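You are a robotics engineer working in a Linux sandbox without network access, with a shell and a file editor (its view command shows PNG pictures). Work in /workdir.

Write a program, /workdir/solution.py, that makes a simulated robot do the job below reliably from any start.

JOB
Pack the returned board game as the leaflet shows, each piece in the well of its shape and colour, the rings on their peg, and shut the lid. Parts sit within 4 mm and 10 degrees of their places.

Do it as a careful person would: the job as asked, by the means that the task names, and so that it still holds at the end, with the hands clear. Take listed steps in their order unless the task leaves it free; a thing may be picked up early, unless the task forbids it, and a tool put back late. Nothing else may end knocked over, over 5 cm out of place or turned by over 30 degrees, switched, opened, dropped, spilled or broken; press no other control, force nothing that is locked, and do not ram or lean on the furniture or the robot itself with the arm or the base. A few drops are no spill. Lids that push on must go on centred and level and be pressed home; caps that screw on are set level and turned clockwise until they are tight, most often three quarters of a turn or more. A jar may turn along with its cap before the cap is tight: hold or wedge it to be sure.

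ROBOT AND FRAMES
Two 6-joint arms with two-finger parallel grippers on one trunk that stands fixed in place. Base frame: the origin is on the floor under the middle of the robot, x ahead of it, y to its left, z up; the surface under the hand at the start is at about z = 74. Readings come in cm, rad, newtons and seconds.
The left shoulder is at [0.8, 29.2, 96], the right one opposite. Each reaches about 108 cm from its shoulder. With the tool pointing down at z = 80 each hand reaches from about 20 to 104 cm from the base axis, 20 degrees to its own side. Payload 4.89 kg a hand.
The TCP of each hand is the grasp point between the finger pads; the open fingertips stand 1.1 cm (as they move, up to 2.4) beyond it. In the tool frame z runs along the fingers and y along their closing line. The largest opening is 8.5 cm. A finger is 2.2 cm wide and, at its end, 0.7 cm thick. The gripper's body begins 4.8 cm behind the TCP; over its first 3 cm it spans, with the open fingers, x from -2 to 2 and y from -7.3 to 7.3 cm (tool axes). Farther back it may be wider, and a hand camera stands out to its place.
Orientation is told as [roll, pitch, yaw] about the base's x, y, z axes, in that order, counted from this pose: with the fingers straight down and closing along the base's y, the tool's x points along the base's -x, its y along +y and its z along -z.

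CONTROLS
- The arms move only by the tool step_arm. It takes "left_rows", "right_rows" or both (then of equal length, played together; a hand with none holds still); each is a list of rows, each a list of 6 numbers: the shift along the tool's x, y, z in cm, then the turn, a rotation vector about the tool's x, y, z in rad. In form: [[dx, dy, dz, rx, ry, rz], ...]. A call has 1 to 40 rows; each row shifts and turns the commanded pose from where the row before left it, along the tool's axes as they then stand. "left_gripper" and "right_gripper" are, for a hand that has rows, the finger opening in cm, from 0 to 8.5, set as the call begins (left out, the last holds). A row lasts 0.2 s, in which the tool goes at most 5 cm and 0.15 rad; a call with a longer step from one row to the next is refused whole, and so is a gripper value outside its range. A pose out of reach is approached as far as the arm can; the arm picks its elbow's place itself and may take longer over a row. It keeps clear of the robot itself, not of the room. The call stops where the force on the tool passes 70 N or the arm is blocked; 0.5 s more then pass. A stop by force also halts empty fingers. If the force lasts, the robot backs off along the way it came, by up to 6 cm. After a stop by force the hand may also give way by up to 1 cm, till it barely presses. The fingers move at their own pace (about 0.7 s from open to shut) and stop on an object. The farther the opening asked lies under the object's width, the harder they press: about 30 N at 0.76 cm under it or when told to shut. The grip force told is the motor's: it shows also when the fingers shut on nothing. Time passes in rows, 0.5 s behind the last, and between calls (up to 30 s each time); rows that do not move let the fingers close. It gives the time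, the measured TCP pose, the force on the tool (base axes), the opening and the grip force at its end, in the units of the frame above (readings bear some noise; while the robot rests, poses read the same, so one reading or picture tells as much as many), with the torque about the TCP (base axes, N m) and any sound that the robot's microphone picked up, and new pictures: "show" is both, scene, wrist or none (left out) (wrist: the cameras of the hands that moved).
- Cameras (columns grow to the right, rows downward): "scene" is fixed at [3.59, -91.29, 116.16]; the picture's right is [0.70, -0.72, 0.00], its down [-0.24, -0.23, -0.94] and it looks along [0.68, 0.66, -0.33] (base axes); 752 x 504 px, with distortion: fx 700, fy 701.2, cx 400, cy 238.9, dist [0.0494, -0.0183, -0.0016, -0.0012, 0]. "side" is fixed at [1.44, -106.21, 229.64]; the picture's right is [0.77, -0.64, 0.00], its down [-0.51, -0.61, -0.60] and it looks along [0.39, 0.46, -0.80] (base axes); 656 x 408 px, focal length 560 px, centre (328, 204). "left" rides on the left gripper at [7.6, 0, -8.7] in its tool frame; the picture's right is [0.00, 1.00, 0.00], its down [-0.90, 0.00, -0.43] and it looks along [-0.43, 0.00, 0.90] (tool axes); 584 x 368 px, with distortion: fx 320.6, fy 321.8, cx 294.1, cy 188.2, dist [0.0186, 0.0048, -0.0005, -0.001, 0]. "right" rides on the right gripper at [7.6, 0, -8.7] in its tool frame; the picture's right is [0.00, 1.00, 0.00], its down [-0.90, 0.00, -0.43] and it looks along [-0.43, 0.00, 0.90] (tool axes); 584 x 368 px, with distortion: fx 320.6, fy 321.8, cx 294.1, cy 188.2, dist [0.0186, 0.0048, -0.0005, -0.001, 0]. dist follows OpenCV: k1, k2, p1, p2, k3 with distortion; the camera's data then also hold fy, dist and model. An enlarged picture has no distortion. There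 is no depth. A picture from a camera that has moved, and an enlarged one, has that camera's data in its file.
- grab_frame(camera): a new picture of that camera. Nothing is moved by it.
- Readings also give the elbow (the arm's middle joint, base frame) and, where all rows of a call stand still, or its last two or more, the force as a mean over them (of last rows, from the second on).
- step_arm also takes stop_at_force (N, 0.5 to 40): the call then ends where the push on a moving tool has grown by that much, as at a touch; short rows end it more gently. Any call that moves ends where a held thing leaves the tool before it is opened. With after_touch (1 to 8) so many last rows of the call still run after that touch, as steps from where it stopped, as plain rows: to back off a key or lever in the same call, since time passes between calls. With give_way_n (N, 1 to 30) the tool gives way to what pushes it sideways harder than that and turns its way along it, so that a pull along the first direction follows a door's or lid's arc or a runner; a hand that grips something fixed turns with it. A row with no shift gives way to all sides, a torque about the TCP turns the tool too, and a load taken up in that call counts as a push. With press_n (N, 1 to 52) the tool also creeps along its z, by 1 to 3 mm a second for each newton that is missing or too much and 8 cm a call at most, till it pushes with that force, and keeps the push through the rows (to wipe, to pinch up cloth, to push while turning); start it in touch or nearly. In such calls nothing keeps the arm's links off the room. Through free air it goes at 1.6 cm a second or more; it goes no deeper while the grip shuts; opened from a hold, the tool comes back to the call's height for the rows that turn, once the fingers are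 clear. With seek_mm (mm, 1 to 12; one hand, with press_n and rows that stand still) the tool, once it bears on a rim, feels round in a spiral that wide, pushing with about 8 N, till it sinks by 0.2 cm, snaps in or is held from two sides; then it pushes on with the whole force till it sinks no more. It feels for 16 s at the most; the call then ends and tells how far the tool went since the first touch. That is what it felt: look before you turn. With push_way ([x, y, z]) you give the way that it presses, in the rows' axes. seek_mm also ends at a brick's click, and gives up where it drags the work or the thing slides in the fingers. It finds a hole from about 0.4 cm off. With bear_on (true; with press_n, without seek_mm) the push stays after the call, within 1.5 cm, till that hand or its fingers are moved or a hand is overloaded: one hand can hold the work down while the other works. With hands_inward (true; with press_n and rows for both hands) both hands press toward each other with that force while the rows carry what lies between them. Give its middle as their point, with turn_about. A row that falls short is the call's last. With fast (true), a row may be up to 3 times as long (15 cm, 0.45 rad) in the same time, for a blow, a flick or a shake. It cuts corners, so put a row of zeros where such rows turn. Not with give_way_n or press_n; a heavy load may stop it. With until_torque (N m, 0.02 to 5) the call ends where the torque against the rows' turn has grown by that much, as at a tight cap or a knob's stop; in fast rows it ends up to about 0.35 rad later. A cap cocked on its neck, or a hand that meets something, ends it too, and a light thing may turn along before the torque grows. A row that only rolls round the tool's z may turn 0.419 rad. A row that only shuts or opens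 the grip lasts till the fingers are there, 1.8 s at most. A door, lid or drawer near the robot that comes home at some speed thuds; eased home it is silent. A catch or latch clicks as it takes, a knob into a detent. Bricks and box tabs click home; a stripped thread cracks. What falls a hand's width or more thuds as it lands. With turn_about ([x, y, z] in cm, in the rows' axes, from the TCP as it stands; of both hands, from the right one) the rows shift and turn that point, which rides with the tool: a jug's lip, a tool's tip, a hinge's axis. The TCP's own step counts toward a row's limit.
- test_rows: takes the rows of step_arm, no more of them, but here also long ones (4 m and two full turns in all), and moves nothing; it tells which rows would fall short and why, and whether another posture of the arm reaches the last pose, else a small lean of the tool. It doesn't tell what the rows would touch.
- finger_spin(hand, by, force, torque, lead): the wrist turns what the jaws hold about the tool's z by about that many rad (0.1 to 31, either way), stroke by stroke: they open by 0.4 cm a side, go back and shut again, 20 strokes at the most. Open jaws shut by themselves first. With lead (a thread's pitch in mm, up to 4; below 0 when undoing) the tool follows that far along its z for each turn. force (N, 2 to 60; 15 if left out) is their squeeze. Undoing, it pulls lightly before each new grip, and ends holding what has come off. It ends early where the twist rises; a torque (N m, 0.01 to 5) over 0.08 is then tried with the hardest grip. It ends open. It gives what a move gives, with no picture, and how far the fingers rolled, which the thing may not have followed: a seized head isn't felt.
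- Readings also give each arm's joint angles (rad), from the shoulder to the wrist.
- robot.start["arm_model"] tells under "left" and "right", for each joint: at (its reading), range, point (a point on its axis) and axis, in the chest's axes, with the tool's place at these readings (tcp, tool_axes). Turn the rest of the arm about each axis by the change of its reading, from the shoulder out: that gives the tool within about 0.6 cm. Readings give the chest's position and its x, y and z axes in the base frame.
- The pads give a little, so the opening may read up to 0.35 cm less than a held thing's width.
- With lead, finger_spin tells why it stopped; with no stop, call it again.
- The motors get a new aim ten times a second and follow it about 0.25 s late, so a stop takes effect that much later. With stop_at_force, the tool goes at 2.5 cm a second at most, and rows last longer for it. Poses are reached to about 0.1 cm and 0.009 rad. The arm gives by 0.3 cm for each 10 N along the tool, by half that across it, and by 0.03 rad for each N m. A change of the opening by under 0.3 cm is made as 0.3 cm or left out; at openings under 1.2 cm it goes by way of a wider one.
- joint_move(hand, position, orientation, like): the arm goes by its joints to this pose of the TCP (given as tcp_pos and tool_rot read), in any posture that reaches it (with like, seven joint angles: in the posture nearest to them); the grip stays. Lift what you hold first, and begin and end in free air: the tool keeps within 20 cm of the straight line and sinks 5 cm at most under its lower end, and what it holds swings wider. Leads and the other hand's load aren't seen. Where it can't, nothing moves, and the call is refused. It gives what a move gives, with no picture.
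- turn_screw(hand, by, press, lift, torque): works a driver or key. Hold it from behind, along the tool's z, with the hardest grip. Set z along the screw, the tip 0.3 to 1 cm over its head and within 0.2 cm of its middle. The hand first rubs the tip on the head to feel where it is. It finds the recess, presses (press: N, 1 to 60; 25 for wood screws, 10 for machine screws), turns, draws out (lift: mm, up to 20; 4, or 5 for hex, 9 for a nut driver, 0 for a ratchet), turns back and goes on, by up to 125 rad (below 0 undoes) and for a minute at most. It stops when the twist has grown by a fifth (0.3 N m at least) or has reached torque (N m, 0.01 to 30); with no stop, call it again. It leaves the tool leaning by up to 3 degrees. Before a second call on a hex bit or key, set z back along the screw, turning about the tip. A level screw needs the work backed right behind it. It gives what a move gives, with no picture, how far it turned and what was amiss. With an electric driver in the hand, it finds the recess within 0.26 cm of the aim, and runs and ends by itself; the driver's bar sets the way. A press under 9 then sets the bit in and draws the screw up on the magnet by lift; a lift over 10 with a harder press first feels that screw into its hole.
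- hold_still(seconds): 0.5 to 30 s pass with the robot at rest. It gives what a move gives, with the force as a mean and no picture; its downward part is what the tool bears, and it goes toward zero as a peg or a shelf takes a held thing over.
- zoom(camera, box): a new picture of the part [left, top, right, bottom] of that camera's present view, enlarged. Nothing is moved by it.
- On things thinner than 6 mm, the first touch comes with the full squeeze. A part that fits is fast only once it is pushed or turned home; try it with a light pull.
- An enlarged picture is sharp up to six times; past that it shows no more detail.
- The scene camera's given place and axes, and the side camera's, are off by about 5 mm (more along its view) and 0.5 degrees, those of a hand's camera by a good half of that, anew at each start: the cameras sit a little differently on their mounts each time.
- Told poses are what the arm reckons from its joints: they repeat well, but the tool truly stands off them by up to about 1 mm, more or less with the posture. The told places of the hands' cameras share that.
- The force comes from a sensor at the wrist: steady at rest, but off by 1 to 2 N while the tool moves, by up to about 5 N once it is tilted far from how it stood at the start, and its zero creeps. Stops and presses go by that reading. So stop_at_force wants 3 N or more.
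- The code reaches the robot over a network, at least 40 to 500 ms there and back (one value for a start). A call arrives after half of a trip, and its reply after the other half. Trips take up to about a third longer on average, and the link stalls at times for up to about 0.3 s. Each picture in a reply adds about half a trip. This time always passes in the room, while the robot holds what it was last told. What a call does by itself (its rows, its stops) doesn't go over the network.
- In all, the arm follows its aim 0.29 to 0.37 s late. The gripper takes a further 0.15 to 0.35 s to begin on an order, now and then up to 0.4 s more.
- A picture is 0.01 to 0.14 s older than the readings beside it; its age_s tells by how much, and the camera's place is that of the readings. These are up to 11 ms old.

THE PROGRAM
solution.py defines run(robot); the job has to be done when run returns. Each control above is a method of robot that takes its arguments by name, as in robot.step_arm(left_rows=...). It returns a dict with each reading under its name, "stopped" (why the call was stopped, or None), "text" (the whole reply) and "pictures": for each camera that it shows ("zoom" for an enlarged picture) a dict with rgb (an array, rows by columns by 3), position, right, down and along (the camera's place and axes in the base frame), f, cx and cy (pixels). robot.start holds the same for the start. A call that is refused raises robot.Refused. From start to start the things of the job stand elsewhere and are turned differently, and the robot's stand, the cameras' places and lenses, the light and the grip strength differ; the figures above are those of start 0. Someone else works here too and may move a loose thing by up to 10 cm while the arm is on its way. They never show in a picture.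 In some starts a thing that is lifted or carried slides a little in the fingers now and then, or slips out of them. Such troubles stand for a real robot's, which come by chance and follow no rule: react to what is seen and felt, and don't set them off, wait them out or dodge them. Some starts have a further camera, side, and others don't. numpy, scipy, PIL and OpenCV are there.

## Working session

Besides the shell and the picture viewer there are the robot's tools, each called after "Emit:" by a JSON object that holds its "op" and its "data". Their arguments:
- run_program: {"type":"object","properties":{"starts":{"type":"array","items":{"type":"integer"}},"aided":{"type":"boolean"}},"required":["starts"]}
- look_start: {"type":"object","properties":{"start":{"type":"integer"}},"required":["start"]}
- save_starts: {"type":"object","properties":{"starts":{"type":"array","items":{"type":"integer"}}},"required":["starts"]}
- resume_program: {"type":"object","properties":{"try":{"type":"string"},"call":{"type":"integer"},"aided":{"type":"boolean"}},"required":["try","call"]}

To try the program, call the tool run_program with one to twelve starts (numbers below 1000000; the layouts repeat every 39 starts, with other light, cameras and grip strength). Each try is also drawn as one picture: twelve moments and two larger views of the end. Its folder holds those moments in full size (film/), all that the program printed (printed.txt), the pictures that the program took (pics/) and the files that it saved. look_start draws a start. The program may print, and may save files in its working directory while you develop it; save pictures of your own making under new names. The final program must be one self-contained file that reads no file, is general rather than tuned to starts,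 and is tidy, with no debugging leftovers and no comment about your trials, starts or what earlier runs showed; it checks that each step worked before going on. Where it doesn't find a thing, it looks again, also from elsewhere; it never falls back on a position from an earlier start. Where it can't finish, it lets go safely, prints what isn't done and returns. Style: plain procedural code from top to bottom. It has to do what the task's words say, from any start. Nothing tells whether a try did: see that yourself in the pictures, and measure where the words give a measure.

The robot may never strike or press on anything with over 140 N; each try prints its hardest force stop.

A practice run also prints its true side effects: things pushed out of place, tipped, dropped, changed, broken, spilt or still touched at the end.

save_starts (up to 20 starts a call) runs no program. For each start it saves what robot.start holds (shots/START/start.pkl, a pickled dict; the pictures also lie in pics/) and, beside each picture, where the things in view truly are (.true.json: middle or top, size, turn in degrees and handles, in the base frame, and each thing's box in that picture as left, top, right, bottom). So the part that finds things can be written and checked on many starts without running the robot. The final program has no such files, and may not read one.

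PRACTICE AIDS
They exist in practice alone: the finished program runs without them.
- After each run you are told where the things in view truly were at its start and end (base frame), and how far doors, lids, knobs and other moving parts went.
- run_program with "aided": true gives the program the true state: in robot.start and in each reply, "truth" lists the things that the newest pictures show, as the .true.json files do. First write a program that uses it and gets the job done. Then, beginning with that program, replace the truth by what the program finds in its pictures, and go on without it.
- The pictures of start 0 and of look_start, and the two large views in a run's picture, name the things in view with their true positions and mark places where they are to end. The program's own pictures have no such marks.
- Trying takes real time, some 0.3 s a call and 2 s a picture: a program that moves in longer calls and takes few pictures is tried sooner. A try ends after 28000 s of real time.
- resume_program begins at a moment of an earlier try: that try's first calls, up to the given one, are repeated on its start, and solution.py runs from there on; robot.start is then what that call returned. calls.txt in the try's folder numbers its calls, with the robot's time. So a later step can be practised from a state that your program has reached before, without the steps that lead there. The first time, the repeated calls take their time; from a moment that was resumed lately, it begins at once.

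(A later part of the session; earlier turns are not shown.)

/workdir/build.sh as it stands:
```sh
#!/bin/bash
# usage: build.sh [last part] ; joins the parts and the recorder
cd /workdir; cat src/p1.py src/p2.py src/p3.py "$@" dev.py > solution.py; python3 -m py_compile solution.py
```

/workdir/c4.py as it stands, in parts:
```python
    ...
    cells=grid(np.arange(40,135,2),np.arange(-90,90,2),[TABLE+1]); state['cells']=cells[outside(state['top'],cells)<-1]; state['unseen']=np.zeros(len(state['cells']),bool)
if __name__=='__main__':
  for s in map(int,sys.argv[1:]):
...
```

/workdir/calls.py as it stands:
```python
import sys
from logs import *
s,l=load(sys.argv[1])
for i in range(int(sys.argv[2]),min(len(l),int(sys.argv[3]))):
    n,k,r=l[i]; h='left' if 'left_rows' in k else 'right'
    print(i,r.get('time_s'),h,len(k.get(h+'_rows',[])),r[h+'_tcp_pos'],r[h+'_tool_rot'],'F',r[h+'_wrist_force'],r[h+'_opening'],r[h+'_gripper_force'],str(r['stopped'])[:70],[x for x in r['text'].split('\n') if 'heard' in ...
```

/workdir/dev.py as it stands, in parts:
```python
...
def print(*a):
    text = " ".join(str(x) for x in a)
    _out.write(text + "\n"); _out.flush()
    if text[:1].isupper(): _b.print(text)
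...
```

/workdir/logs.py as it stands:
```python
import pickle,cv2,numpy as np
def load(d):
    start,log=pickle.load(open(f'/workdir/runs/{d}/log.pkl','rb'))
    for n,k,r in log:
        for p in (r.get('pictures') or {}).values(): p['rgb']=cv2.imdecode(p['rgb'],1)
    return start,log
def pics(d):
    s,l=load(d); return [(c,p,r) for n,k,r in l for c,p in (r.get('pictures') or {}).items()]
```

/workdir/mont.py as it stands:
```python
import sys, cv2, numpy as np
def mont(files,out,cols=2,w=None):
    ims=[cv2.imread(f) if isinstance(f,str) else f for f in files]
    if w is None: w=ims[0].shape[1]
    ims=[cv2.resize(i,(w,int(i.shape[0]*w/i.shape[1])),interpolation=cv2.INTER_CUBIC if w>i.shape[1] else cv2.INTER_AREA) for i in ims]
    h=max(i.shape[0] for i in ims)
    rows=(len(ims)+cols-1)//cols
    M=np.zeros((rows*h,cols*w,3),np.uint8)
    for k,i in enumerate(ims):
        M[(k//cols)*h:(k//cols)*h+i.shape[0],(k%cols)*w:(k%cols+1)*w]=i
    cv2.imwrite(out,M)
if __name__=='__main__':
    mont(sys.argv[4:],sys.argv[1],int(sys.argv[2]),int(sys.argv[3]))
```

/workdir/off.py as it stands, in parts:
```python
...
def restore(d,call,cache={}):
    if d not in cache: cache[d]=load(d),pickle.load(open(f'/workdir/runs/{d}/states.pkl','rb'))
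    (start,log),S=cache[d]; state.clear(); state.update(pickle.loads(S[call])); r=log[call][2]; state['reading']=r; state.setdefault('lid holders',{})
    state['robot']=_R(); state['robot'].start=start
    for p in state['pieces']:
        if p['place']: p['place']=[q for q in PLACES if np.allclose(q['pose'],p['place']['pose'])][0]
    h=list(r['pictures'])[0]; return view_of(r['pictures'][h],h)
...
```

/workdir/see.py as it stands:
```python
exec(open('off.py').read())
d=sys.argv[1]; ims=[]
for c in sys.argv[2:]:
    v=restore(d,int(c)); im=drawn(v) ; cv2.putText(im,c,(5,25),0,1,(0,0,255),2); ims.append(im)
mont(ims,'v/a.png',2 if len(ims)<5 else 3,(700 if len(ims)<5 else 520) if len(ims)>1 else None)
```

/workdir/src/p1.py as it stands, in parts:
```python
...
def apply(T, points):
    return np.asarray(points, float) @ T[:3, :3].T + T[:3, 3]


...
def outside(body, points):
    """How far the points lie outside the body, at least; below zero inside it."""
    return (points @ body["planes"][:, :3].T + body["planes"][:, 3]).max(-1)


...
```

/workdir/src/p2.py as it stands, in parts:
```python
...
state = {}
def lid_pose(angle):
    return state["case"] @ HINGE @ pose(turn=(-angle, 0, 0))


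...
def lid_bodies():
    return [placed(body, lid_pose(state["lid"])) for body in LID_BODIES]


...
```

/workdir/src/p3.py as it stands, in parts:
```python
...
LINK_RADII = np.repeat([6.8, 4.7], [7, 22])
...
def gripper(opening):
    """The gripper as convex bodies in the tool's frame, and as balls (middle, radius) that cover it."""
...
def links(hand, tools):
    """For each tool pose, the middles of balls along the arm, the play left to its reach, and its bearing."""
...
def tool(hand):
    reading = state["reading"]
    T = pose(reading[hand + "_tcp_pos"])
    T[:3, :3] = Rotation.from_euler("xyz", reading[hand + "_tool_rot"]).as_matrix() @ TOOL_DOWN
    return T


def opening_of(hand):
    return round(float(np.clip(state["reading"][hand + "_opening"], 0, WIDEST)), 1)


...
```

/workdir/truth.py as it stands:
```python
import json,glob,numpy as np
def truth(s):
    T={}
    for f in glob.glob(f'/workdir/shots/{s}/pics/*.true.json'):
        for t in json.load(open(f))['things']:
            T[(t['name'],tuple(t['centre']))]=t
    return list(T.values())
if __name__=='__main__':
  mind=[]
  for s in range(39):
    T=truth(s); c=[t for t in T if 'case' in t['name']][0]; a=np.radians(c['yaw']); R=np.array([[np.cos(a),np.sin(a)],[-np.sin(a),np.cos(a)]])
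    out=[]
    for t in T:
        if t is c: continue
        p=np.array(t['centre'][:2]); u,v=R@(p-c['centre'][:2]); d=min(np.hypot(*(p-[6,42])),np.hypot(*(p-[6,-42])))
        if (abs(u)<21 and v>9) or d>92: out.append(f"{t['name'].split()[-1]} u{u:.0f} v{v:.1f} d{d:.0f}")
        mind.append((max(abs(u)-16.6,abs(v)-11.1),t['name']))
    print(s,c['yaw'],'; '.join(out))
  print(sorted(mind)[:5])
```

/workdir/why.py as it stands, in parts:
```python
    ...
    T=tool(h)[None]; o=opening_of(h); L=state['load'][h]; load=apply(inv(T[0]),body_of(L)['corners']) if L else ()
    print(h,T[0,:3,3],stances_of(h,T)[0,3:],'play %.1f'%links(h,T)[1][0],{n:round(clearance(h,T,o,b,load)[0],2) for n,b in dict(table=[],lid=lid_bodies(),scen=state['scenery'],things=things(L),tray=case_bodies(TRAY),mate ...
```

View /workdir/v/a.png

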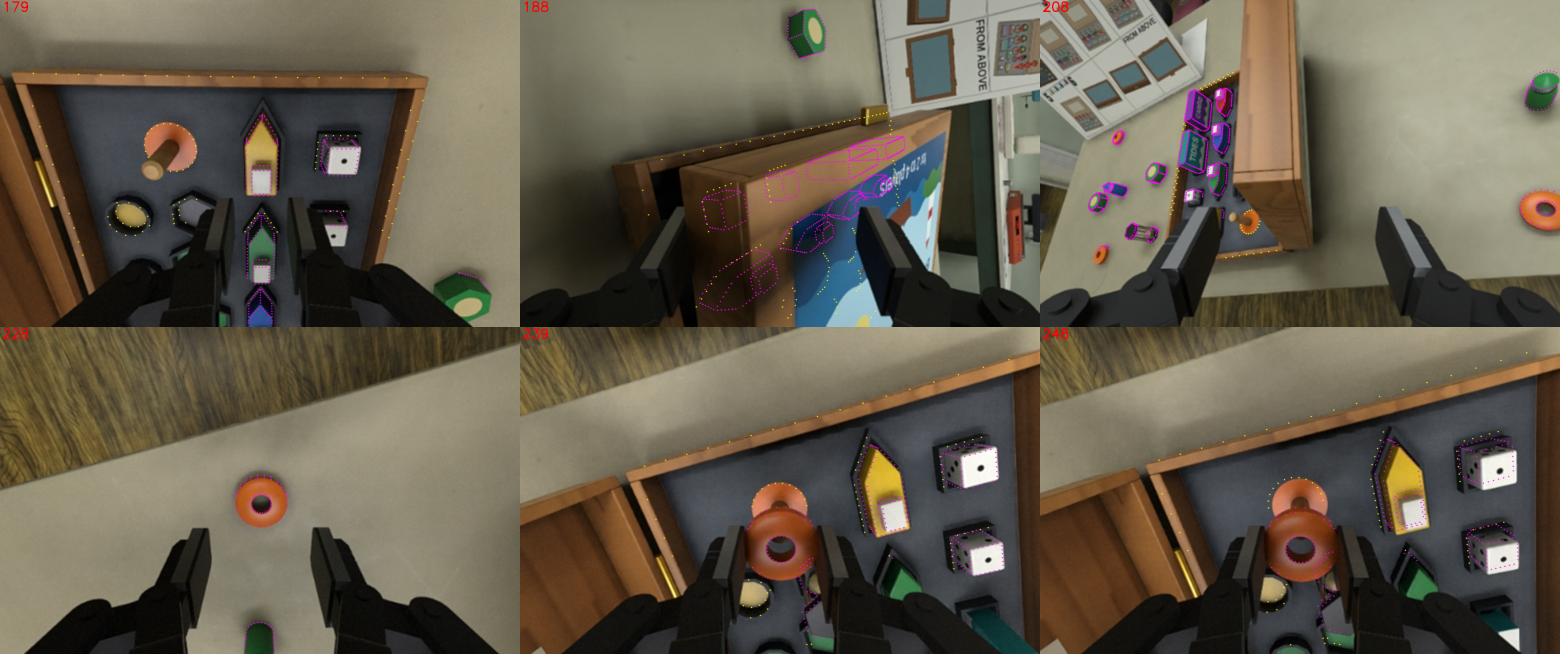

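```bash
cd /workdir && export OMP_NUM_THREADS=1; cat > link.py <<'E'
exec(open('off.py').read())
def rep(d,pic,calls):
    restore(d,pic); log=restore.__defaults__[0][d][0][1]
    for c in calls:
        n,k,r=log[c]; state['reading']=r; h='left' if 'left_rows' in k else 'right'; T=tool(h)
        M,play,_=links(h,T[None]); g=outside(lid_bodies()[0],M[0])-LINK_RADII; i=g.argmin(); B=gripper(opening_of(h))[1]; gb=outside(lid_bodies()[0],apply(T,B[:,:3]))-B[:,3]
        print(d,c,h,'play %.1f'%play[0],'link',i,'gap %.2f'%g[i],'in lid',apply(inv(lid_pose(state['lid'])),M[0,i]),'gripper %.2f'%gb.min(),B[gb.argmin()],'F',r[h+'_wrist_force'],'elbow err %.1f'%norm(M[0,7]-r[h+'_elbow']))
if __name__=='__main__': rep(sys.argv[1],int(sys.argv[2]),map(int,sys.argv[3:]))
E
python3 link.py 013_start2 239 241 246; python3 link.py 013_start7 204 206 210 211; python3 link.py 013_start7 265 267;  python3 link.py 013_start1 242 244; python3 calls.py 013_start7 204 213 | cut -c1-140; ls runs/013_start2/film; python3 -c "
import pickle,json
s=pickle.load(open('shots/0/start.pkl','rb')); print([ (k,v if k!='joints' else [(j['point'],j['axis']) for j in v]) for k,v in s['arm_model']['right'].items()])"
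```

```text
013_start2 241 right play 20.7 link 17 gap 1.16 in lid [ 12.48 -28.36  -1.87] gripper 2.66 [-1.9  -6.59 -5.    0.2 ] F [0.2, -0.5, 0.1] elbow err 0.7
013_start2 246 right play 20.7 link 17 gap 0.63 in lid [ 12.5  -27.83  -1.61] gripper 2.57 [-1.9  -6.59 -5.    0.2 ] F [-2.5, -0.7, 0.3] elbow err 0.7
013_start7 206 left play 3.1 link 28 gap 13.29 in lid [  9.63 -16.4  -17.99] gripper 4.79 [-1.1   3.    1.73  0.  ] F [0.1, -0.8, -0.2] elbow err 0.7
013_start7 210 left play 3.0 link 28 gap 12.89 in lid [  9.75 -15.74 -17.59] gripper 4.47 [-1.1   3.    1.73  0.  ] F [0.1, -0.6, -0.3] elbow err 0.7
013_start7 211 left play 3.1 link 28 gap 12.01 in lid [ 10.01 -13.54 -16.71] gripper 3.95 [-1.9   4.9  -2.67  0.2 ] F [0.2, -0.5, -0.6] elbow err 0.6
013_start7 267 right play 18.5 link 28 gap 14.17 in lid [  9.95 -16.13 -18.87] gripper 5.28 [-1.1   2.45  2.32  0.  ] F [0.2, 0.0, 0.1] elbow err 0.7
013_start1 244 right play 10.8 link 28 gap 10.87 in lid [  8.92 -18.2  -15.57] gripper 3.62 [ 1.9   6.61 -5.    0.2 ] F [0.0, -0.9, -0.2] elbow err 0.7
204 570.4 left 1 [76.97, -16.35, 81.71] [-0.004, -0.141, -0.77] F [0.0, -0.7, 0.4] 3.4 15.0 None []
205 572.1 left 3 [76.92, -16.32, 81.72] [0.002, -0.136, -0.761] F [-0.3, -0.5, 0.1] 3.4 15.8 None []
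206 575.4 left 34 [77.0, -16.35, 80.15] [0.002, -0.14, -0.761] F [0.1, -0.8, -0.2] 3.4 15.5 stopped in row 12 (left hand): the force on the 
207 576.9 left 3 [76.95, -16.31, 81.83] [0.001, -0.132, -0.761] F [0.2, -0.5, -0.5] 3.4 15.7 None []
208 578.0 left 1 [76.96, -16.31, 81.82] [0.001, -0.132, -0.761] F [-0.1, -0.5, -0.4] 3.4 15.9 None []
209 579.7 left 3 [76.94, -16.32, 81.72] [-0.007, -0.141, -0.759] F [-0.2, -0.5, -0.1] 3.4 16.1 None []
210 584.1 left 34 [76.99, -16.38, 79.36] [0.002, -0.133, -0.761] F [0.1, -0.6, -0.3] 3.4 15.6 stopped in row 18 (left hand): the force on th
211 594.7 left 2 [76.83, -16.63, 76.99] [0.002, -0.131, -0.766] F [0.2, -0.5, -0.6] 3.36 15.9 stopped in row 2 (left hand): the force on the
212 597.1 left 5 [76.87, -16.76, 76.93] [0.0, -0.134, -0.77] F [0.1, -0.4, -0.4] 4.05 0.1 None []
00_0s.png
01_44s.png
02_90s.png
03_129s.png
04_189s.png
05_263s.png
06_385s.png
07_532s.png
08_755s.png
09_887s.png
10_1046s.png
11_1213s.png
[('at', [-0.3742, -0.14434, 0.0, 1.89316, 1.75039, 1.57132, -0.3749]), ('range', [[-2.96706, 2.96706], [-1.65806, 1.95477], [0.0, 0.0], [0.03491, 2.86234], [-1.15192, 4.76475], [-2.96706, 2.96706], [-3.05433, 3.05433]]), ('point', [[6.0, -42.0, 0.0], [11.04, -29.16, 0.0], [11.04, -29.16, 0.0], [0.56, -39.11, 42.06], [36.48, -53.22, 35.12], [41.12, -41.4, 35.12], [50.44, -45.06, 25.14]]), ('axis', [[0.0, 0.0, 1.0], [0.3655, 0.9308, 0.0], [0.0, 0.0, 0.0], [0.3655, 0.9308, 0.0], [-0.3655, -0.9308, 0.0], [-0.9308, 0.3655, -0.0017], [0.0014, -0.0011, -1.0]]), ('slides', [False, False, False, False, False, False, False]), ('tcp', [50.46, -45.08, 10.93]), ('tool_axes', [[-1.0, -0.0006, -0.0014], [-0.0006, 1.0, -0.0011], [0.0014, -0.0011, -1.0]])]
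```

```bash
cd /workdir && export OMP_NUM_THREADS=1; A=$(grep -A3 "slipped" runs/013_start7/dev.txt | grep -o "picture at call [0-9]*" | awk '{printf $4" "}'); echo $A; grep -A1 slipped runs/013_start7/dev.txt | grep at; python3 see.py 013_start7 $A; cp v/a.png v/b.png; python3 see.py 013_start8 316 318; python3 -c "
from mont import mont
mont(['v/b.png','v/a.png'],'v/c.png',1,1300)"; grep -A14 "island slipped" runs/013_start7/dev.txt | grep -v picture | cut -c1-100
```

```text
160 162 1808 1810
The yellow boat slipped out of the fingers.
   at [ 72.1 -22.7  80.3] [17.4 -1.3  6.3] 452.9
   at [63.8 15.1 80.3] [-20.2  -9.3   6.3] 5775.8
The green island slipped out of the fingers.
   at [63.8 15.1 80.3] [-20.2  -9.3   6.3] 5775.8
   take left [61.5 17.8] 0.88 1.8 3.14 0
   take right [ 63.5 -28.7] 0.6 0.02 0.02 0
   load 0.44 0.9 [-0.06  0.01  0.47] [0.   0.01 0.  ]
   case 174 0.15 [-0.1  -0.08]
   load 0.94 0.94 [ 0.03 -0.01 -0.  ] [-0.  0.  0.]
   case 120 0.07 [0.05 0.06]
   down stopped in row 9  [-0.04 -0.06  0.72]
```

View /workdir/v/c.png

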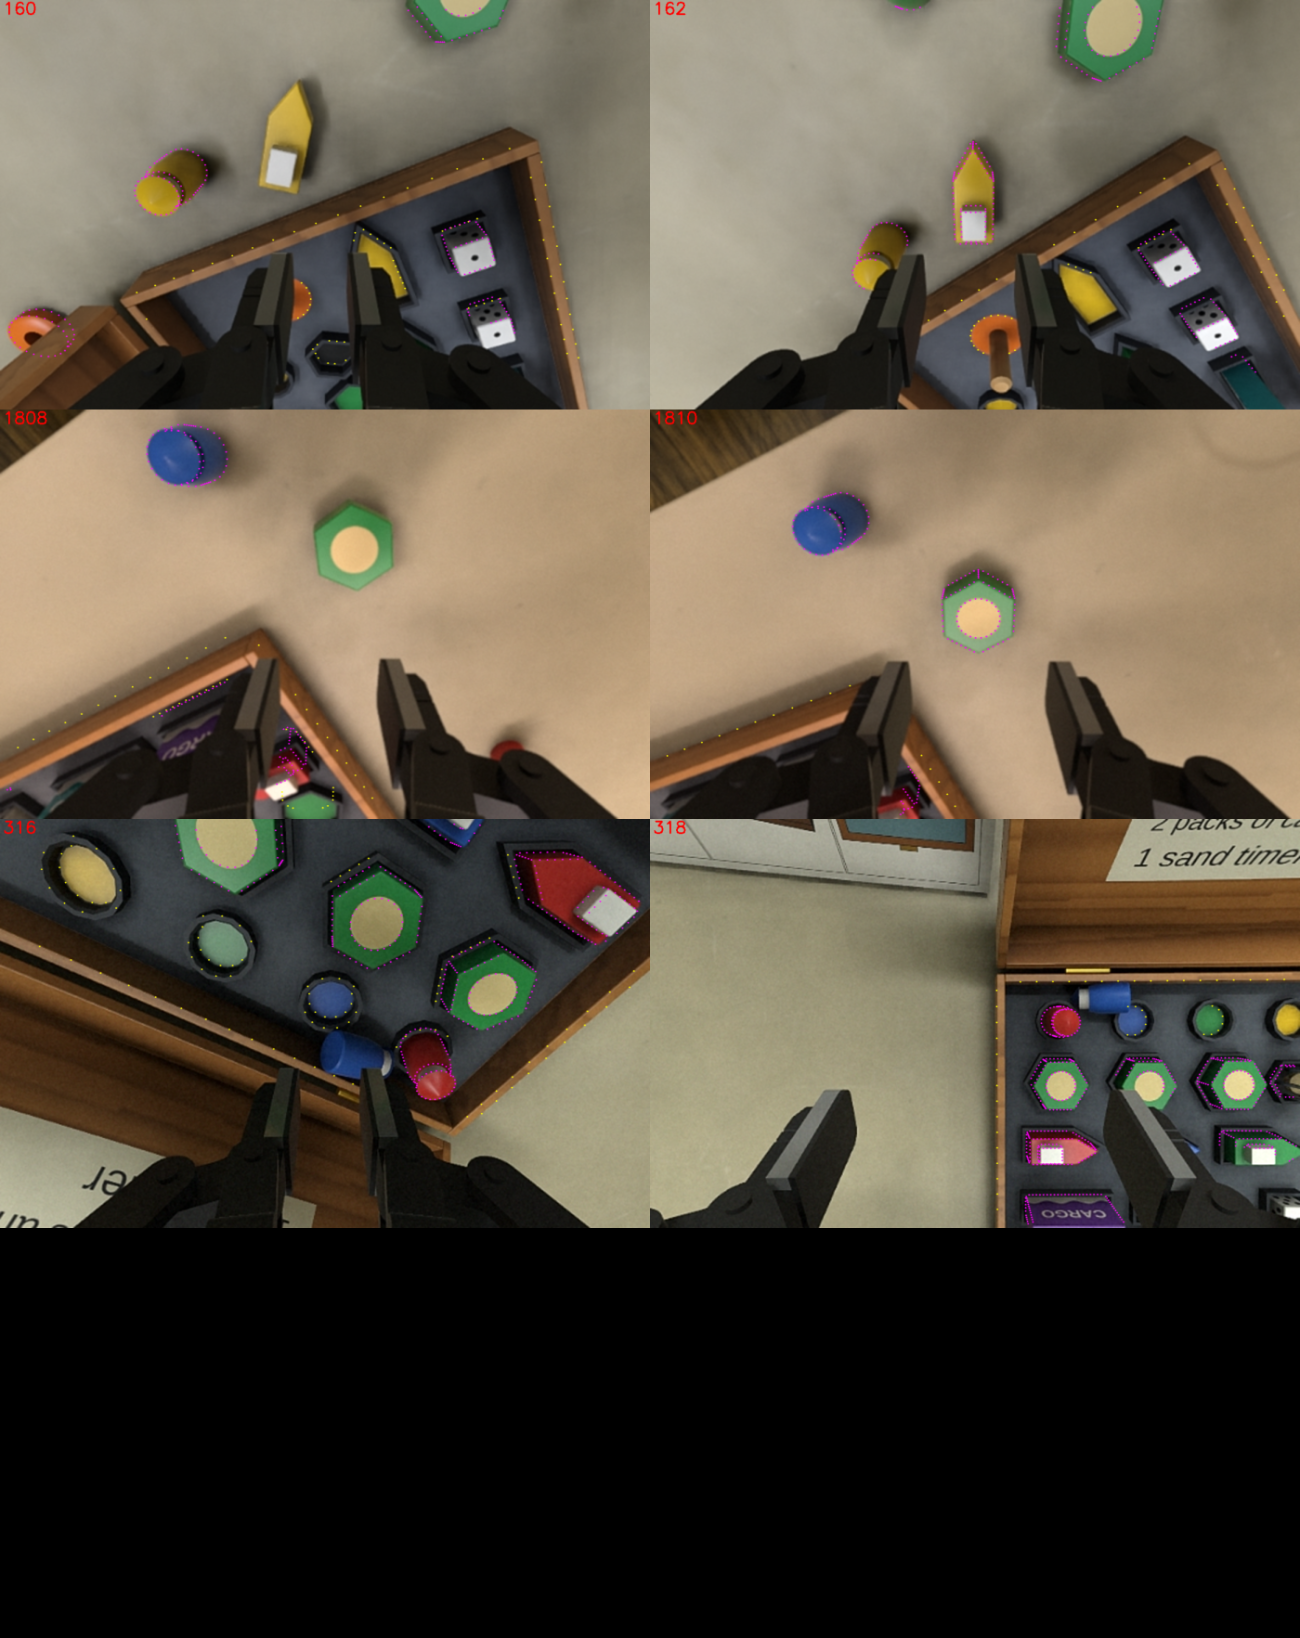

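```bash
cd /workdir && ls && wc -l src/*.py dev.py && cat mk.sh && cat src/p1*.py src/p2*.py
```

```text
__pycache__
ba0.pkl
ba_case.py
ba_piece.py
build.sh
c1.py
c2.py
c3.py
c4.py
c5.py
c6.py
c7.py
c8.py
c9.py
calls.py
dev.py
g.py
g2.py
g3.py
g4.py
g5.py
lib0.py
link.py
logs.py
mk.sh
mont.py
o1.txt
o2.txt
odd.py
off.py
pics
resume.sh
runs
see.py
shots
solution.py
src
start0
stats.py
truth.py
v
views0.pkl
views1.pkl
vis0.py
why.py
  153 src/p1.py
   95 src/p2.py
  237 src/p3.py
  378 src/p4a.py
  148 src/p5.py
  190 src/p6.py
  170 src/p7.py
  138 src/p8.py
   34 src/p9.py
   11 src/t_run.py
   11 src/t_survey.py
   30 dev.py
 1595 total
#!/bin/bash
cd /workdir; ./build.sh src/p4*.py src/p[5-9].py
"""Pack the board game in the leaflet's order and shut the lid.

Lengths are in cm. A pose is a 4 x 4 matrix. The case's frame lies in the middle of its underside,
with x along the hinge and y toward it; a piece's frame lies in the middle of its foot.
"""
import functools
import itertools

import cv2
import numpy as np
from numpy.linalg import inv, norm
from scipy.optimize import least_squares
from scipy.sparse.csgraph import dijkstra
from scipy.spatial import ConvexHull
from scipy.spatial.transform import Rotation

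# ---------------------------------------------------------------- geometry

HANDS = ("left", "right")
UP = np.array([0.0, 0.0, 1.0])
TABLE = 74.0


def pose(place=(0, 0, 0), turn=(0, 0, 0)):
    T = np.eye(4)
    T[:3, :3] = Rotation.from_rotvec(turn).as_matrix()
    T[:3, 3] = place
    return T


def frame(y, z, place):
    T = np.eye(4)
    T[:3] = np.stack([np.cross(y, z), y, z, place], 1)
    return T


def shifted(T, by):
    return pose(by) @ T


def apply(T, points):
    return np.asarray(points, float) @ T[:3, :3].T + T[:3, 3]


def unit(v):
    return v / np.maximum(norm(v, axis=-1, keepdims=True), 1e-9)


def wrap(angle, period=2 * np.pi):
    return (angle + period / 2) % period - period / 2


def yaw_of(T):
    return np.arctan2(T[1, 0], T[0, 0])


def turn_of(T):
    return Rotation.from_matrix(T[:3, :3]).as_rotvec()


def apart(A, B):
    """The distance and the angle between two poses."""
    return norm(A[:3, 3] - B[:3, 3]), norm(turn_of(inv(A) @ B))


def grid(*axes):
    return np.array(list(itertools.product(*axes)), float)


def polygon(corners, radius):
    t = np.arange(corners) * 2 * np.pi / corners
    return radius * np.stack([np.cos(t), np.sin(t)], 1)


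def rectangle(length, width):
    return np.array([[-1, -1], [1, -1], [1, 1], [-1, 1]]) * [length / 2, width / 2]


def grown(outline, by):
    side = unit(np.roll(outline, -1, 0) - outline) @ [[0, -1], [1, 0]]
    last = np.roll(side, 1, 0)
    return outline + by * (side + last) / (1 + (side * last).sum(1))[:, None]


def prism(outline, *levels):
    return np.array([[x, y, z] for z in levels for x, y in outline], float)


def lathe(*profile):
    return np.vstack([prism(polygon(24, r), z) for r, z in profile])


def solid(corners):
    """A convex body, as its corners and its bounding planes. A big one also has planes across its edges."""
    hull = ConvexHull(corners)
    corners, planes = hull.points[hull.vertices], np.unique(hull.equations.round(5), axis=0)
    if np.ptp(corners, axis=0).max() > 20:
        ways = unit(np.delete(grid(*[(-1, 0, 1)] * 3), 13, 0))
        planes = np.vstack([planes, np.c_[ways, -(corners @ ways.T).max(0)]])
    return {"corners": corners, "planes": planes}


def placed(body, T):
    normals = body["planes"][:, :3] @ T[:3, :3].T
    return {"corners": apply(T, body["corners"]), "planes": np.c_[normals, body["planes"][:, 3] - normals @ T[:3, 3]]}


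def outside(body, points):
    """How far the points lie outside the body, at least; below zero inside it."""
    return (points @ body["planes"][:, :3].T + body["planes"][:, 3]).max(-1)


def hidden(eye, points, bodies, slack=0.0):
    """Which points lie behind one of the bodies, each grown by slack, as seen from the eye."""
    rays = points - eye
    ways = unit(rays)
    result = np.zeros(len(points), bool)
    for body in bodies:
        middle = body["corners"].mean(0) - eye
        radius = norm(body["corners"] - eye - middle, axis=1).max() + 2 * abs(slack)
        near = np.flatnonzero(middle @ middle - (ways @ middle) ** 2 < radius ** 2)
        if len(near):
            rate = rays[near] @ body["planes"][:, :3].T
            rate = np.where(abs(rate) < 1e-9, 1e-9, rate)
            cut = (slack - body["planes"][:, :3] @ eye - body["planes"][:, 3]) / rate
            enter = np.where(rate < 0, cut, 0).max(1)
            result[near] |= enter < np.where(rate > 0, cut, 1).min(1).clip(max=1)
    return result


def edges_of(corners, step):
    """Points along a convex body's edges. A row holds the point, the edge's way and both faces' normals."""
    hull = ConvexHull(corners)
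    rows = []
    for i, triangle in enumerate(hull.simplices):
        for k, j in enumerate(hull.neighbors[i]):
            first, second = hull.equations[[i, j], :3]
            if j > i and first @ second < 0.9999:
                a, b = hull.points[np.delete(triangle, k)]
                count = max(1, int(norm(b - a) / step))
                rows += [np.r_[a + (b - a) * (n + 1) / (count + 1), unit(b - a), first, second] for n in range(count)]
    return np.array(rows)


def line_of(outline, level, step):
    """Points along a level outline. A row holds the point and the line's way."""
    rows = []
    for a, b in zip(outline, np.roll(outline, -1, 0)):
        count = max(1, int(norm(b - a) / step))
        rows += [np.r_[a + (b - a) * (n + 1) / (count + 1), level, unit(b - a), 0] for n in range(count)]
    return np.array(rows)


# ---------------------------------------------------------------- the game

def shape(outline, hulls, ways, pinches, bevel=0.0, coloured=(), lines=(), tumbles=()):
    """A kind of piece, made of convex hulls. It fits its well in so many ways round.

    A pinch is the bearing of the closing line in degrees, the width, the point to take the piece by, how far
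    below that point the pads reach, and a cost. Coloured are the parts that may show in its colour, where not all of it does.
    Lines are drawn on its top. Tumbles are the rolls, in degrees, by which it may come to lie.
    """
    corners = np.vstack(hulls)
    return {"outline": outline, "bodies": [solid(hull) for hull in hulls], "whole": solid(corners), "ways": ways,
            "edges": np.vstack([edges_of(hull, 0.3) for hull in hulls]), "middle": UP * corners[:, 2].max() / 2,
            "pinches": pinches, "bevel": bevel, "coloured": [corners, *coloured], "lines": lines, "tumbles": tumbles}


PACK, DIE, ISLAND, TIMER = rectangle(6.4, 1.6), rectangle(1.9, 1.9), polygon(6, 2.1), polygon(6, 1.4)
BOAT = np.array([[-2.6, -1], [0.9, -1], [2.6, 0], [0.9, 1], [-2.6, 1]])
CABIN = rectangle(1.7, 1.2) - [1.15, 0]
SHAPES = {
    "die": shape(DIE, [prism(DIE, 0, 1.9)], 4,
                 [(a, 2.59 if a % 90 else 1.9, (0, 0, 1.6), 0.62, 3 if a % 90 else 0) for a in range(0, 180, 45)],
                 bevel=0.12, coloured=[prism(DIE, 1.9)]),
    "card pack": shape(PACK, [prism(PACK, 0, 4.3)], 2,
                       [(90, 1.6, (x, 0, 3.4), 1.1, abs(x) / 3) for x in (0, -1.8, 1.8)]
                       + [(0, 6.4, (0, 0, 3.4), 1.1, 1.5)],
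                       bevel=0.07, coloured=[prism(PACK, 2.5, 4.3)], tumbles=[90]),
    "boat": shape(BOAT, [prism(BOAT, 0, 1.8), prism(CABIN, 1.8, 2.6)], 1,
                  [(90, 2.0, (-0.6, 0, 1.55), 0.6, 0), (0, 5.1, (0, 0, 1.55), 0.6, 3)],
                  bevel=0.1, coloured=[prism(BOAT, 0, 1.8)], tumbles=[90, -90, 180]),
    "sand timer": shape(TIMER, [prism(TIMER, 0, 0.5), prism(TIMER, 3.9, 4.4)], 6,
                        [(a, 2.42, (0, 0, 3.9), 1.2, 0) for a in (30, 90, 150)],
                        bevel=0.05, coloured=[prism(TIMER, 4.2, 4.4)], tumbles=[90]),
    "ring": shape(polygon(24, 1.75), [lathe((1.76, 0), (1.76, 0.6), (1.0, 1.0))], 24,
                  [(a, 3.5, (0, 0, 0.55), 0.37, 0) for a in range(0, 180, 15)],
                  lines=line_of(polygon(24, 0.68), 0.82, 1)),
    "island": shape(ISLAND, [prism(ISLAND, 0, 1.8)], 6,
                    [(a, 3.64 if a % 60 else 4.17, (0, 0, 1.55), 0.6, 0 if a % 60 else 3) for a in range(0, 180, 30)],
                    bevel=0.1, lines=line_of(polygon(24, 1.1), 1.8, 1), tumbles=[90, 180]),
    "beacon": shape(polygon(12, 1.2), [lathe((1.15, 0), (1.15, 1.95), (0.92, 2.85)), lathe((0.96, 3.45), (0.05, 4.2))],
                    24, [(a, 2.3, (0, 0, 1.7), 0.72, 0) for a in range(0, 180, 15)], tumbles=[90]),
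}

FLOOR, RIM, WALL, PEG_TOP = 0.6, 1.4, 2.7, 4.4
PEG = np.array([11.6, 4.0])
FLEET = ("red", "blue", "green", "yellow")
PLACES = [{"kind": kind, "colour": colour, "pose": pose(place)} for kind, colour, place in (
    [("die", "white", (x, -7.2, FLOOR)) for x in (5.8, 11.5)]
    + [("card pack", colour, (x, -7.2, FLOOR)) for colour, x in (("purple", -11.0), ("teal", -2.2))]
    + [("boat", colour, (7.7 * n - 11.53, -2.2, FLOOR)) for n, colour in enumerate(FLEET)]
    + [("sand timer", "black", (6.4, 2.8, FLOOR))]
    + [("ring", "orange", (*PEG, FLOOR + n)) for n in range(3)]
    + [("island", "green", (x, 2.8, FLOOR)) for x in (-11.8, -5.2, 1.4)]
    + [("beacon", colour, (6.0 * n - 11.8, 7.6, FLOOR)) for n, colour in enumerate(FLEET)])]
WELLS = [(place["colour"], SHAPES[place["kind"]]["outline"] + place["pose"][:2, 3])
         for place in PLACES if place["kind"] != "ring"]

OUTER, INNER = rectangle(33.2, 22.2), rectangle(32.1, 21.1)
WALLS = [solid(prism([OUTER[n - 1], OUTER[n], INNER[n], INNER[n - 1]], 0, WALL)) for n in range(4)]
POST = solid(prism(polygon(12, 0.6) + PEG, FLOOR, PEG_TOP))
TRAY = [solid(prism(OUTER, 0, FLOOR))] + [solid(prism(grown(outline, 0.45), FLOOR, RIM)) for _, outline in WELLS]

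HINGE = pose((0, 11.4, WALL))
LID_TOP = 3.5
LID = prism(OUTER - [0, 11.4], 0, LID_TOP)
LID_BODIES = [solid(LID), solid(prism(rectangle(3.8, 1.4) - [0, 23.1], 0.7, 1.3))]

# The leaflet's stand, from the middle of its foot, and the stack of boxes; both with some room round them.
LEAFLET = solid([[x, y, z] for x, z in ((-1.5, 0), (14, 28), (19, 28), (19, 0)) for y in (-22.5, 22.5)])
STACK = solid(prism(rectangle(24, 30.5), 0, 11.5))

state = {}


def lid_pose(angle):
    return state["case"] @ HINGE @ pose(turn=(-angle, 0, 0))


def body_of(piece):
    return placed(SHAPES[piece["kind"]]["whole"], piece["pose"])


def lid_bodies():
    return [placed(body, lid_pose(state["lid"])) for body in LID_BODIES]


def case_bodies(parts):
    return [placed(body, state["case"]) for body in parts]


def things(without=None):
    """What stands on the table, apart from the case's tray and lid."""
    return (state["scenery"] + case_bodies(WALLS + [POST])
            + [body_of(piece) for piece in state["pieces"] if piece is not without])
```

```bash
cd /workdir && cat src/p3*.py
```

```text
# ---------------------------------------------------------------- the arms

TOOL_DOWN = np.diag([-1.0, 1.0, -1.0])
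EYE = pose((7.6, 0, -8.7), (0, -0.444, 0)) @ pose(turn=(0, 0, np.pi / 2))
WIDEST = 8.5
CARRY = TABLE + 6.3
LINK_RADII = np.repeat([6.8, 4.7], [7, 22])
BALL = unit(np.delete(grid(*[(-1, 0, 1)] * 3), 13, 0)) * 1.1


def other(hand):
    return HANDS[hand == "left"]


def side(hand):
    return 1 if hand == "left" else -1


def tip(opening):
    """How far the fingertips stand beyond the TCP."""
    return np.sqrt(5.749 ** 2 - (opening / 2 - 0.55) ** 2) - 3.3


@functools.lru_cache(None)
def gripper(opening):
    """The gripper as convex bodies in the tool's frame, and as balls (middle, radius) that cover it."""
    y, z, span = opening / 2, tip(opening), 6.1 + 0.145 * opening
    finger = [(y, z), (y + 0.7, z), (y + 1.3, z - 0.6), (y + 1.3, z - 3.9), (y, z - 3.9)]
    link = [(y, z - 3.9), (y + 1.6, z - 3.9), (y + 3.2, z - 5), (span, -5), (span, -8.5), (3.7, -10), (y, -10)]
    hulls = [np.array([(x, way * a, b) for x in (-half, half) for a, b in profile])
             for profile, half in ((finger, 1.1), (link, 1.9)) for way in (-1, 1)]
    skins = [np.vstack([hull, edges_of(hull, step)[:, :3]]) for hull, step in zip(hulls, (0.6, 0.6, 1.5, 1.5))]
    balls = [np.c_[skin, np.full(len(skin), radius)] for skin, radius in zip(skins, (0, 0, 0.2, 0.2))]
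    balls += [grid([0], [-2, 0, 2], [-7], [2.5]), grid([0], [0], [-9.5, -12.5, -15.5], [4.3]),
              grid([-4], [0], [-9.5, -11.5], [2.4]), grid([5.5, 8.2], [0], [-9.7, -11], [2.4])]
    return [solid(hull) for hull in hulls], np.vstack(balls)


def links(hand, tools):
    """For each tool pose, the middles of balls along the arm, the play left to its reach, and its bearing."""
    base = np.array([6, 42 * side(hand), 96])
    z = tools[:, :3, 2]
    wrist = tools[:, :3, 3] - 24.2 * z
    dx, dy, _ = (wrist - base).T
    bearing = np.arctan2(dy, dx) + side(hand) * np.arcsin(13.4 / np.hypot(dx, dy).clip(14))
    out = np.stack([np.cos(bearing), np.sin(bearing), 0 * bearing], 1)
    inward = side(hand) * np.cross(out, UP)
    axis = unit(np.cross(inward, z)) * side(hand)
    second = wrist - 10 * axis
    first = second - 13.4 * inward
    reach = norm(first - base, axis=1)
    rise = np.arcsin((first - base)[:, 2] / reach) + np.arccos(((reach ** 2 + 269.6) / (85 * reach)).clip(-1, 1))
    elbow = base + 42.5 * (np.cos(rise)[:, None] * out + np.sin(rise)[:, None] * UP)
    spans = ((base + 13.8 * inward, elbow + 13.8 * inward, 7), (elbow, first, 11), (first - 2 * inward, second, 4),
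             (second - 2 * axis, wrist, 4), (wrist - 2 * z, wrist + 5 * z, 3))
    roll = np.arccos((-tools[:, :3, 0] * axis).sum(1).clip(-1, 1))
    play = np.min([81 - reach, reach - 28, 20 * (2.9 - roll), 30 * (0.86 - abs((z * inward).sum(1))),
                   30 * (-z[:, 2] - 0.3)], 0)
    return np.concatenate([np.linspace(a, b, n, axis=1) for a, b, n in spans], 1), play, bearing


def arm_bodies(hand, T, opening):
    middles = links(hand, T[None])[0][0]
    balls = np.split(middles[:, None] + LINK_RADII[:, None, None] * BALL, [7, 18, 22, 26])
    housing = gripper(opening)[1]
    housing = housing[housing[:, 3] > 1]
    balls.append(apply(T, housing[:, None, :3] + housing[:, None, 3:] * BALL))
    return [solid(ball.reshape(-1, 3)) for ball in balls] + [placed(body, T) for body in gripper(opening)[0]]


def clearance(hand, tools, opening, bodies, load=()):
    """For each tool pose, the least gap (2 at most) to the table and the bodies; below zero out of reach."""
    middles, play, _ = links(hand, tools)
    gaps = np.where(play > 0, 2.0, -1.0)
    live = np.flatnonzero(play > 0)
    balls = np.vstack([gripper(opening)[1]] + [np.r_[point, 0] for point in load])
    points = balls[:, :3] @ tools[live, :3, :3].transpose(0, 2, 1) + tools[live, None, :3, 3]
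    points = np.concatenate([points, middles[live]], 1)
    radii = np.r_[balls[:, 3], LINK_RADII]
    gaps[live] = (points[..., 2] - radii - TABLE).min(1).clip(max=2)
    owner, radii, points = np.repeat(live, len(radii)), np.tile(radii, len(live)), points.reshape(-1, 3).T
    for body in sorted(bodies, key=lambda body: -body["corners"][:, 2].max()):
        low, high = body["corners"].min(0) - 2, body["corners"].max(0) + 2
        keep = points[2] - radii < high[2]
        if not keep.all():
            owner, radii, points = owner[keep], radii[keep], points[:, keep]
        near = np.flatnonzero(abs(points[1] - (low + high)[1] / 2) < (high - low)[1] / 2 + radii)
        near = near[abs(points[0, near] - (low + high)[0] / 2) < (high - low)[0] / 2 + radii[near]]
        np.minimum.at(gaps, owner[near], outside(body, points[:, near].T) - radii[near])
    return gaps


def tools_at(stances):
    """Tool poses from stances. A stance is the place, the lean about x and y, and the yaw."""
    stances = np.atleast_2d(stances)
    turns = Rotation.from_rotvec(stances[:, 3:] * [1, 1, 0]) * Rotation.from_rotvec(stances[:, 3:] * UP)
    tools = np.tile(np.eye(4), (len(stances), 1, 1))
    tools[:, :3, :3], tools[:, :3, 3] = turns.as_matrix() @ TOOL_DOWN, stances[:, :3]
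    return tools


def stances_of(hand, tools):
    """The stances of tool poses, with the yaw counted the way round that the wrist can go."""
    z = tools[:, :3, 2]
    leans = unit(np.cross(z, UP)) * np.arccos(-z[:, 2:].clip(-1, 1))
    flat = Rotation.from_rotvec(-leans).as_matrix() @ tools[:, :3, :3] @ TOOL_DOWN
    bearing = links(hand, tools)[2]
    return np.c_[tools[:, :3, 3], leans[:, :2], bearing + wrap(np.arctan2(flat[:, 1, 0], flat[:, 0, 0]) - bearing)]


def span(a, b):
    """The length of the way between stances, with turns counted at the gripper's radius."""
    return norm((b - a) * [1, 1, 1, 25, 25, 10], axis=-1)


@functools.lru_cache(None)
def home(hand):
    return tools_at([40, 52 * side(hand), 106, 0, 0, 0.4 * side(hand)])[0]


def tool(hand):
    reading = state["reading"]
    T = pose(reading[hand + "_tcp_pos"])
    T[:3, :3] = Rotation.from_euler("xyz", reading[hand + "_tool_rot"]).as_matrix() @ TOOL_DOWN
    return T


def opening_of(hand):
    return round(float(np.clip(state["reading"][hand + "_opening"], 0, WIDEST)), 1)


def station(hand):
    """Where this hand stays while the other works: at home, unless it holds the lid."""
    return state["lid holders"].get(hand, home(hand))


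def obstacles(hand, without=None):
    """All that this arm must keep off."""
    return things(without) + case_bodies(TRAY) + lid_bodies() + arm_bodies(other(hand), station(other(hand)), WIDEST)


def play_rows(hand, tools, opening=None, **options):
    """Take the tool through these poses, a row each. Tells whether it went all the way."""
    if opening is not None:
        options[hand + "_gripper"] = float(np.clip(opening, 0, WIDEST))
    for first in range(0, len(tools), 40):
        poses = [tool(hand), *tools[first:first + 40]]
        steps = [inv(a) @ b for a, b in zip(poses, poses[1:])]
        options[hand + "_rows"] = [np.r_[step[:3, 3], turn_of(step)].round(5).tolist() for step in steps]
        state["reading"] = state["robot"].step_arm(**options)
        if state["load"][hand]:
            state["load"][hand]["pose"] = tool(hand) @ inv(state["load"][hand]["grasp"])
        if state["reading"]["stopped"]:
            return False
    return True


def glide(hand, goal, pace=3.5, **options):
    """A straight move that starts and ends softly; pace is the longest row."""
    a, b = stances_of(hand, np.array([tool(hand), goal]))
    rows = int(1.6 * max(norm(b[:3] - a[:3]) / pace, norm(b[3:] - a[3:]) / 0.12)) + 2
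    shares = np.r_[(1 - np.cos(np.arange(1, rows + 1) * np.pi / rows)) / 2, 1]
    return play_rows(hand, tools_at(a + shares[:, None] * (b - a)), **options)


def set_fingers(hand, opening):
    play_rows(hand, [tool(hand)] * 5, opening)


def risk(stances):
    """How much worse than a low carry over the bare table it is to lose a load here."""
    places = stances[..., :3]
    over_case = (abs(apply(inv(state["case"]), places)[..., :2]) < OUTER[2]).all(-1)
    return 1 + 0.1 * (places[..., 2] - CARRY - 3).clip(0) + 0.5 * over_case + 3 * (outside(state["top"], places) + 3).clip(0, 5)


def route(hand, start, goal, opening, bodies, load=()):
    """Tool poses that lead clear of the bodies to the goal, by a safe way for a load; None if none are found."""
    ends = np.array([start, goal])
    margin = min(0.8, clearance(hand, ends, opening, bodies, load).min() - 0.15)
    if margin < -0.9:
        return None

    def free(stances):
        return clearance(hand, tools_at(stances), opening, bodies, load) > margin

    nodes = a, b = stances_of(hand, ends)
    dice = np.random.default_rng(0)
    for count in (0, 45, 70):
        if count:
            more = a + dice.choice([0, 0.25, 0.5, 0.75, 1], (400, 1)) * (b - a)
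            more += dice.random((400, 1)) * dice.normal(size=more.shape) * [20, 20, 0, 0.3, 0.3, 0.4]
            more[:, 2] += 30 * (dice.random(400) * 1.5 - 0.5).clip(0) ** 1.5
            more = np.vstack([[end + [0, 0, rise, 0, 0, 0] for end in (a, b) for rise in (4, 12, 20, 26)], more])
            more = more[(more[:, 0] > 36) & (more[:, 2] < 118) & (more[:, 1] * side(hand) > -45)]
            nodes = np.vstack([nodes, more[free(more)][:count]])
        i, j = np.triu_indices(len(nodes), 1)
        for share in (0.5, 0.25, 0.75):
            keep = free(nodes[i] + share * (nodes[j] - nodes[i])) if len(i) else []
            i, j = i[keep], j[keep]
        costs = np.full((len(nodes),) * 2, np.inf)
        costs[i, j] = costs[j, i] = 3 + span(nodes[i], nodes[j]) * (
            risk(np.linspace(nodes[i], nodes[j], 7)).mean(0) if len(load) else 1)
        passed = set()
        for _ in range(150):
            before = dijkstra(costs, indices=1, return_predecessors=True)[1]
            if before[0] < 0:
                break
            chain = [0]
            while chain[-1] != 1:
                chain.append(before[chain[-1]])
            for i, j in set(zip(chain, chain[1:])) - passed:
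                if not free(np.linspace(nodes[i], nodes[j], int(span(nodes[i], nodes[j]) / 1.2) + 2)).all():
                    costs[i, j] = costs[j, i] = np.inf
                    break
                passed.add((i, j))
            else:
                return list(tools_at(nodes[chain[1:]]))
    return None


def go(hand, goal, opening=None):
    """Go to the goal round all obstacles, with the other arm out of the way. Tells whether it got there."""
    mate = other(hand)
    if apart(tool(mate), station(mate))[0] > 2 and not travel(
            mate, home(mate), things() + case_bodies(TRAY) + lid_bodies() + arm_bodies(hand, tool(hand), WIDEST)):
        return False
    return travel(hand, goal, obstacles(hand, state["load"][hand]), opening)


def travel(hand, goal, bodies, opening=None):
    width, load = max(opening_of(hand), round(opening or 0, 1)), state["load"][hand]
    corners = apply(inv(tool(hand)), body_of(load)["corners"]) if load else ()
    way = route(hand, tool(hand), goal, width, bodies, corners)
    return way is not None and all(glide(hand, T, opening=opening) for T in way) and apart(tool(hand), goal)[0] < 1
```

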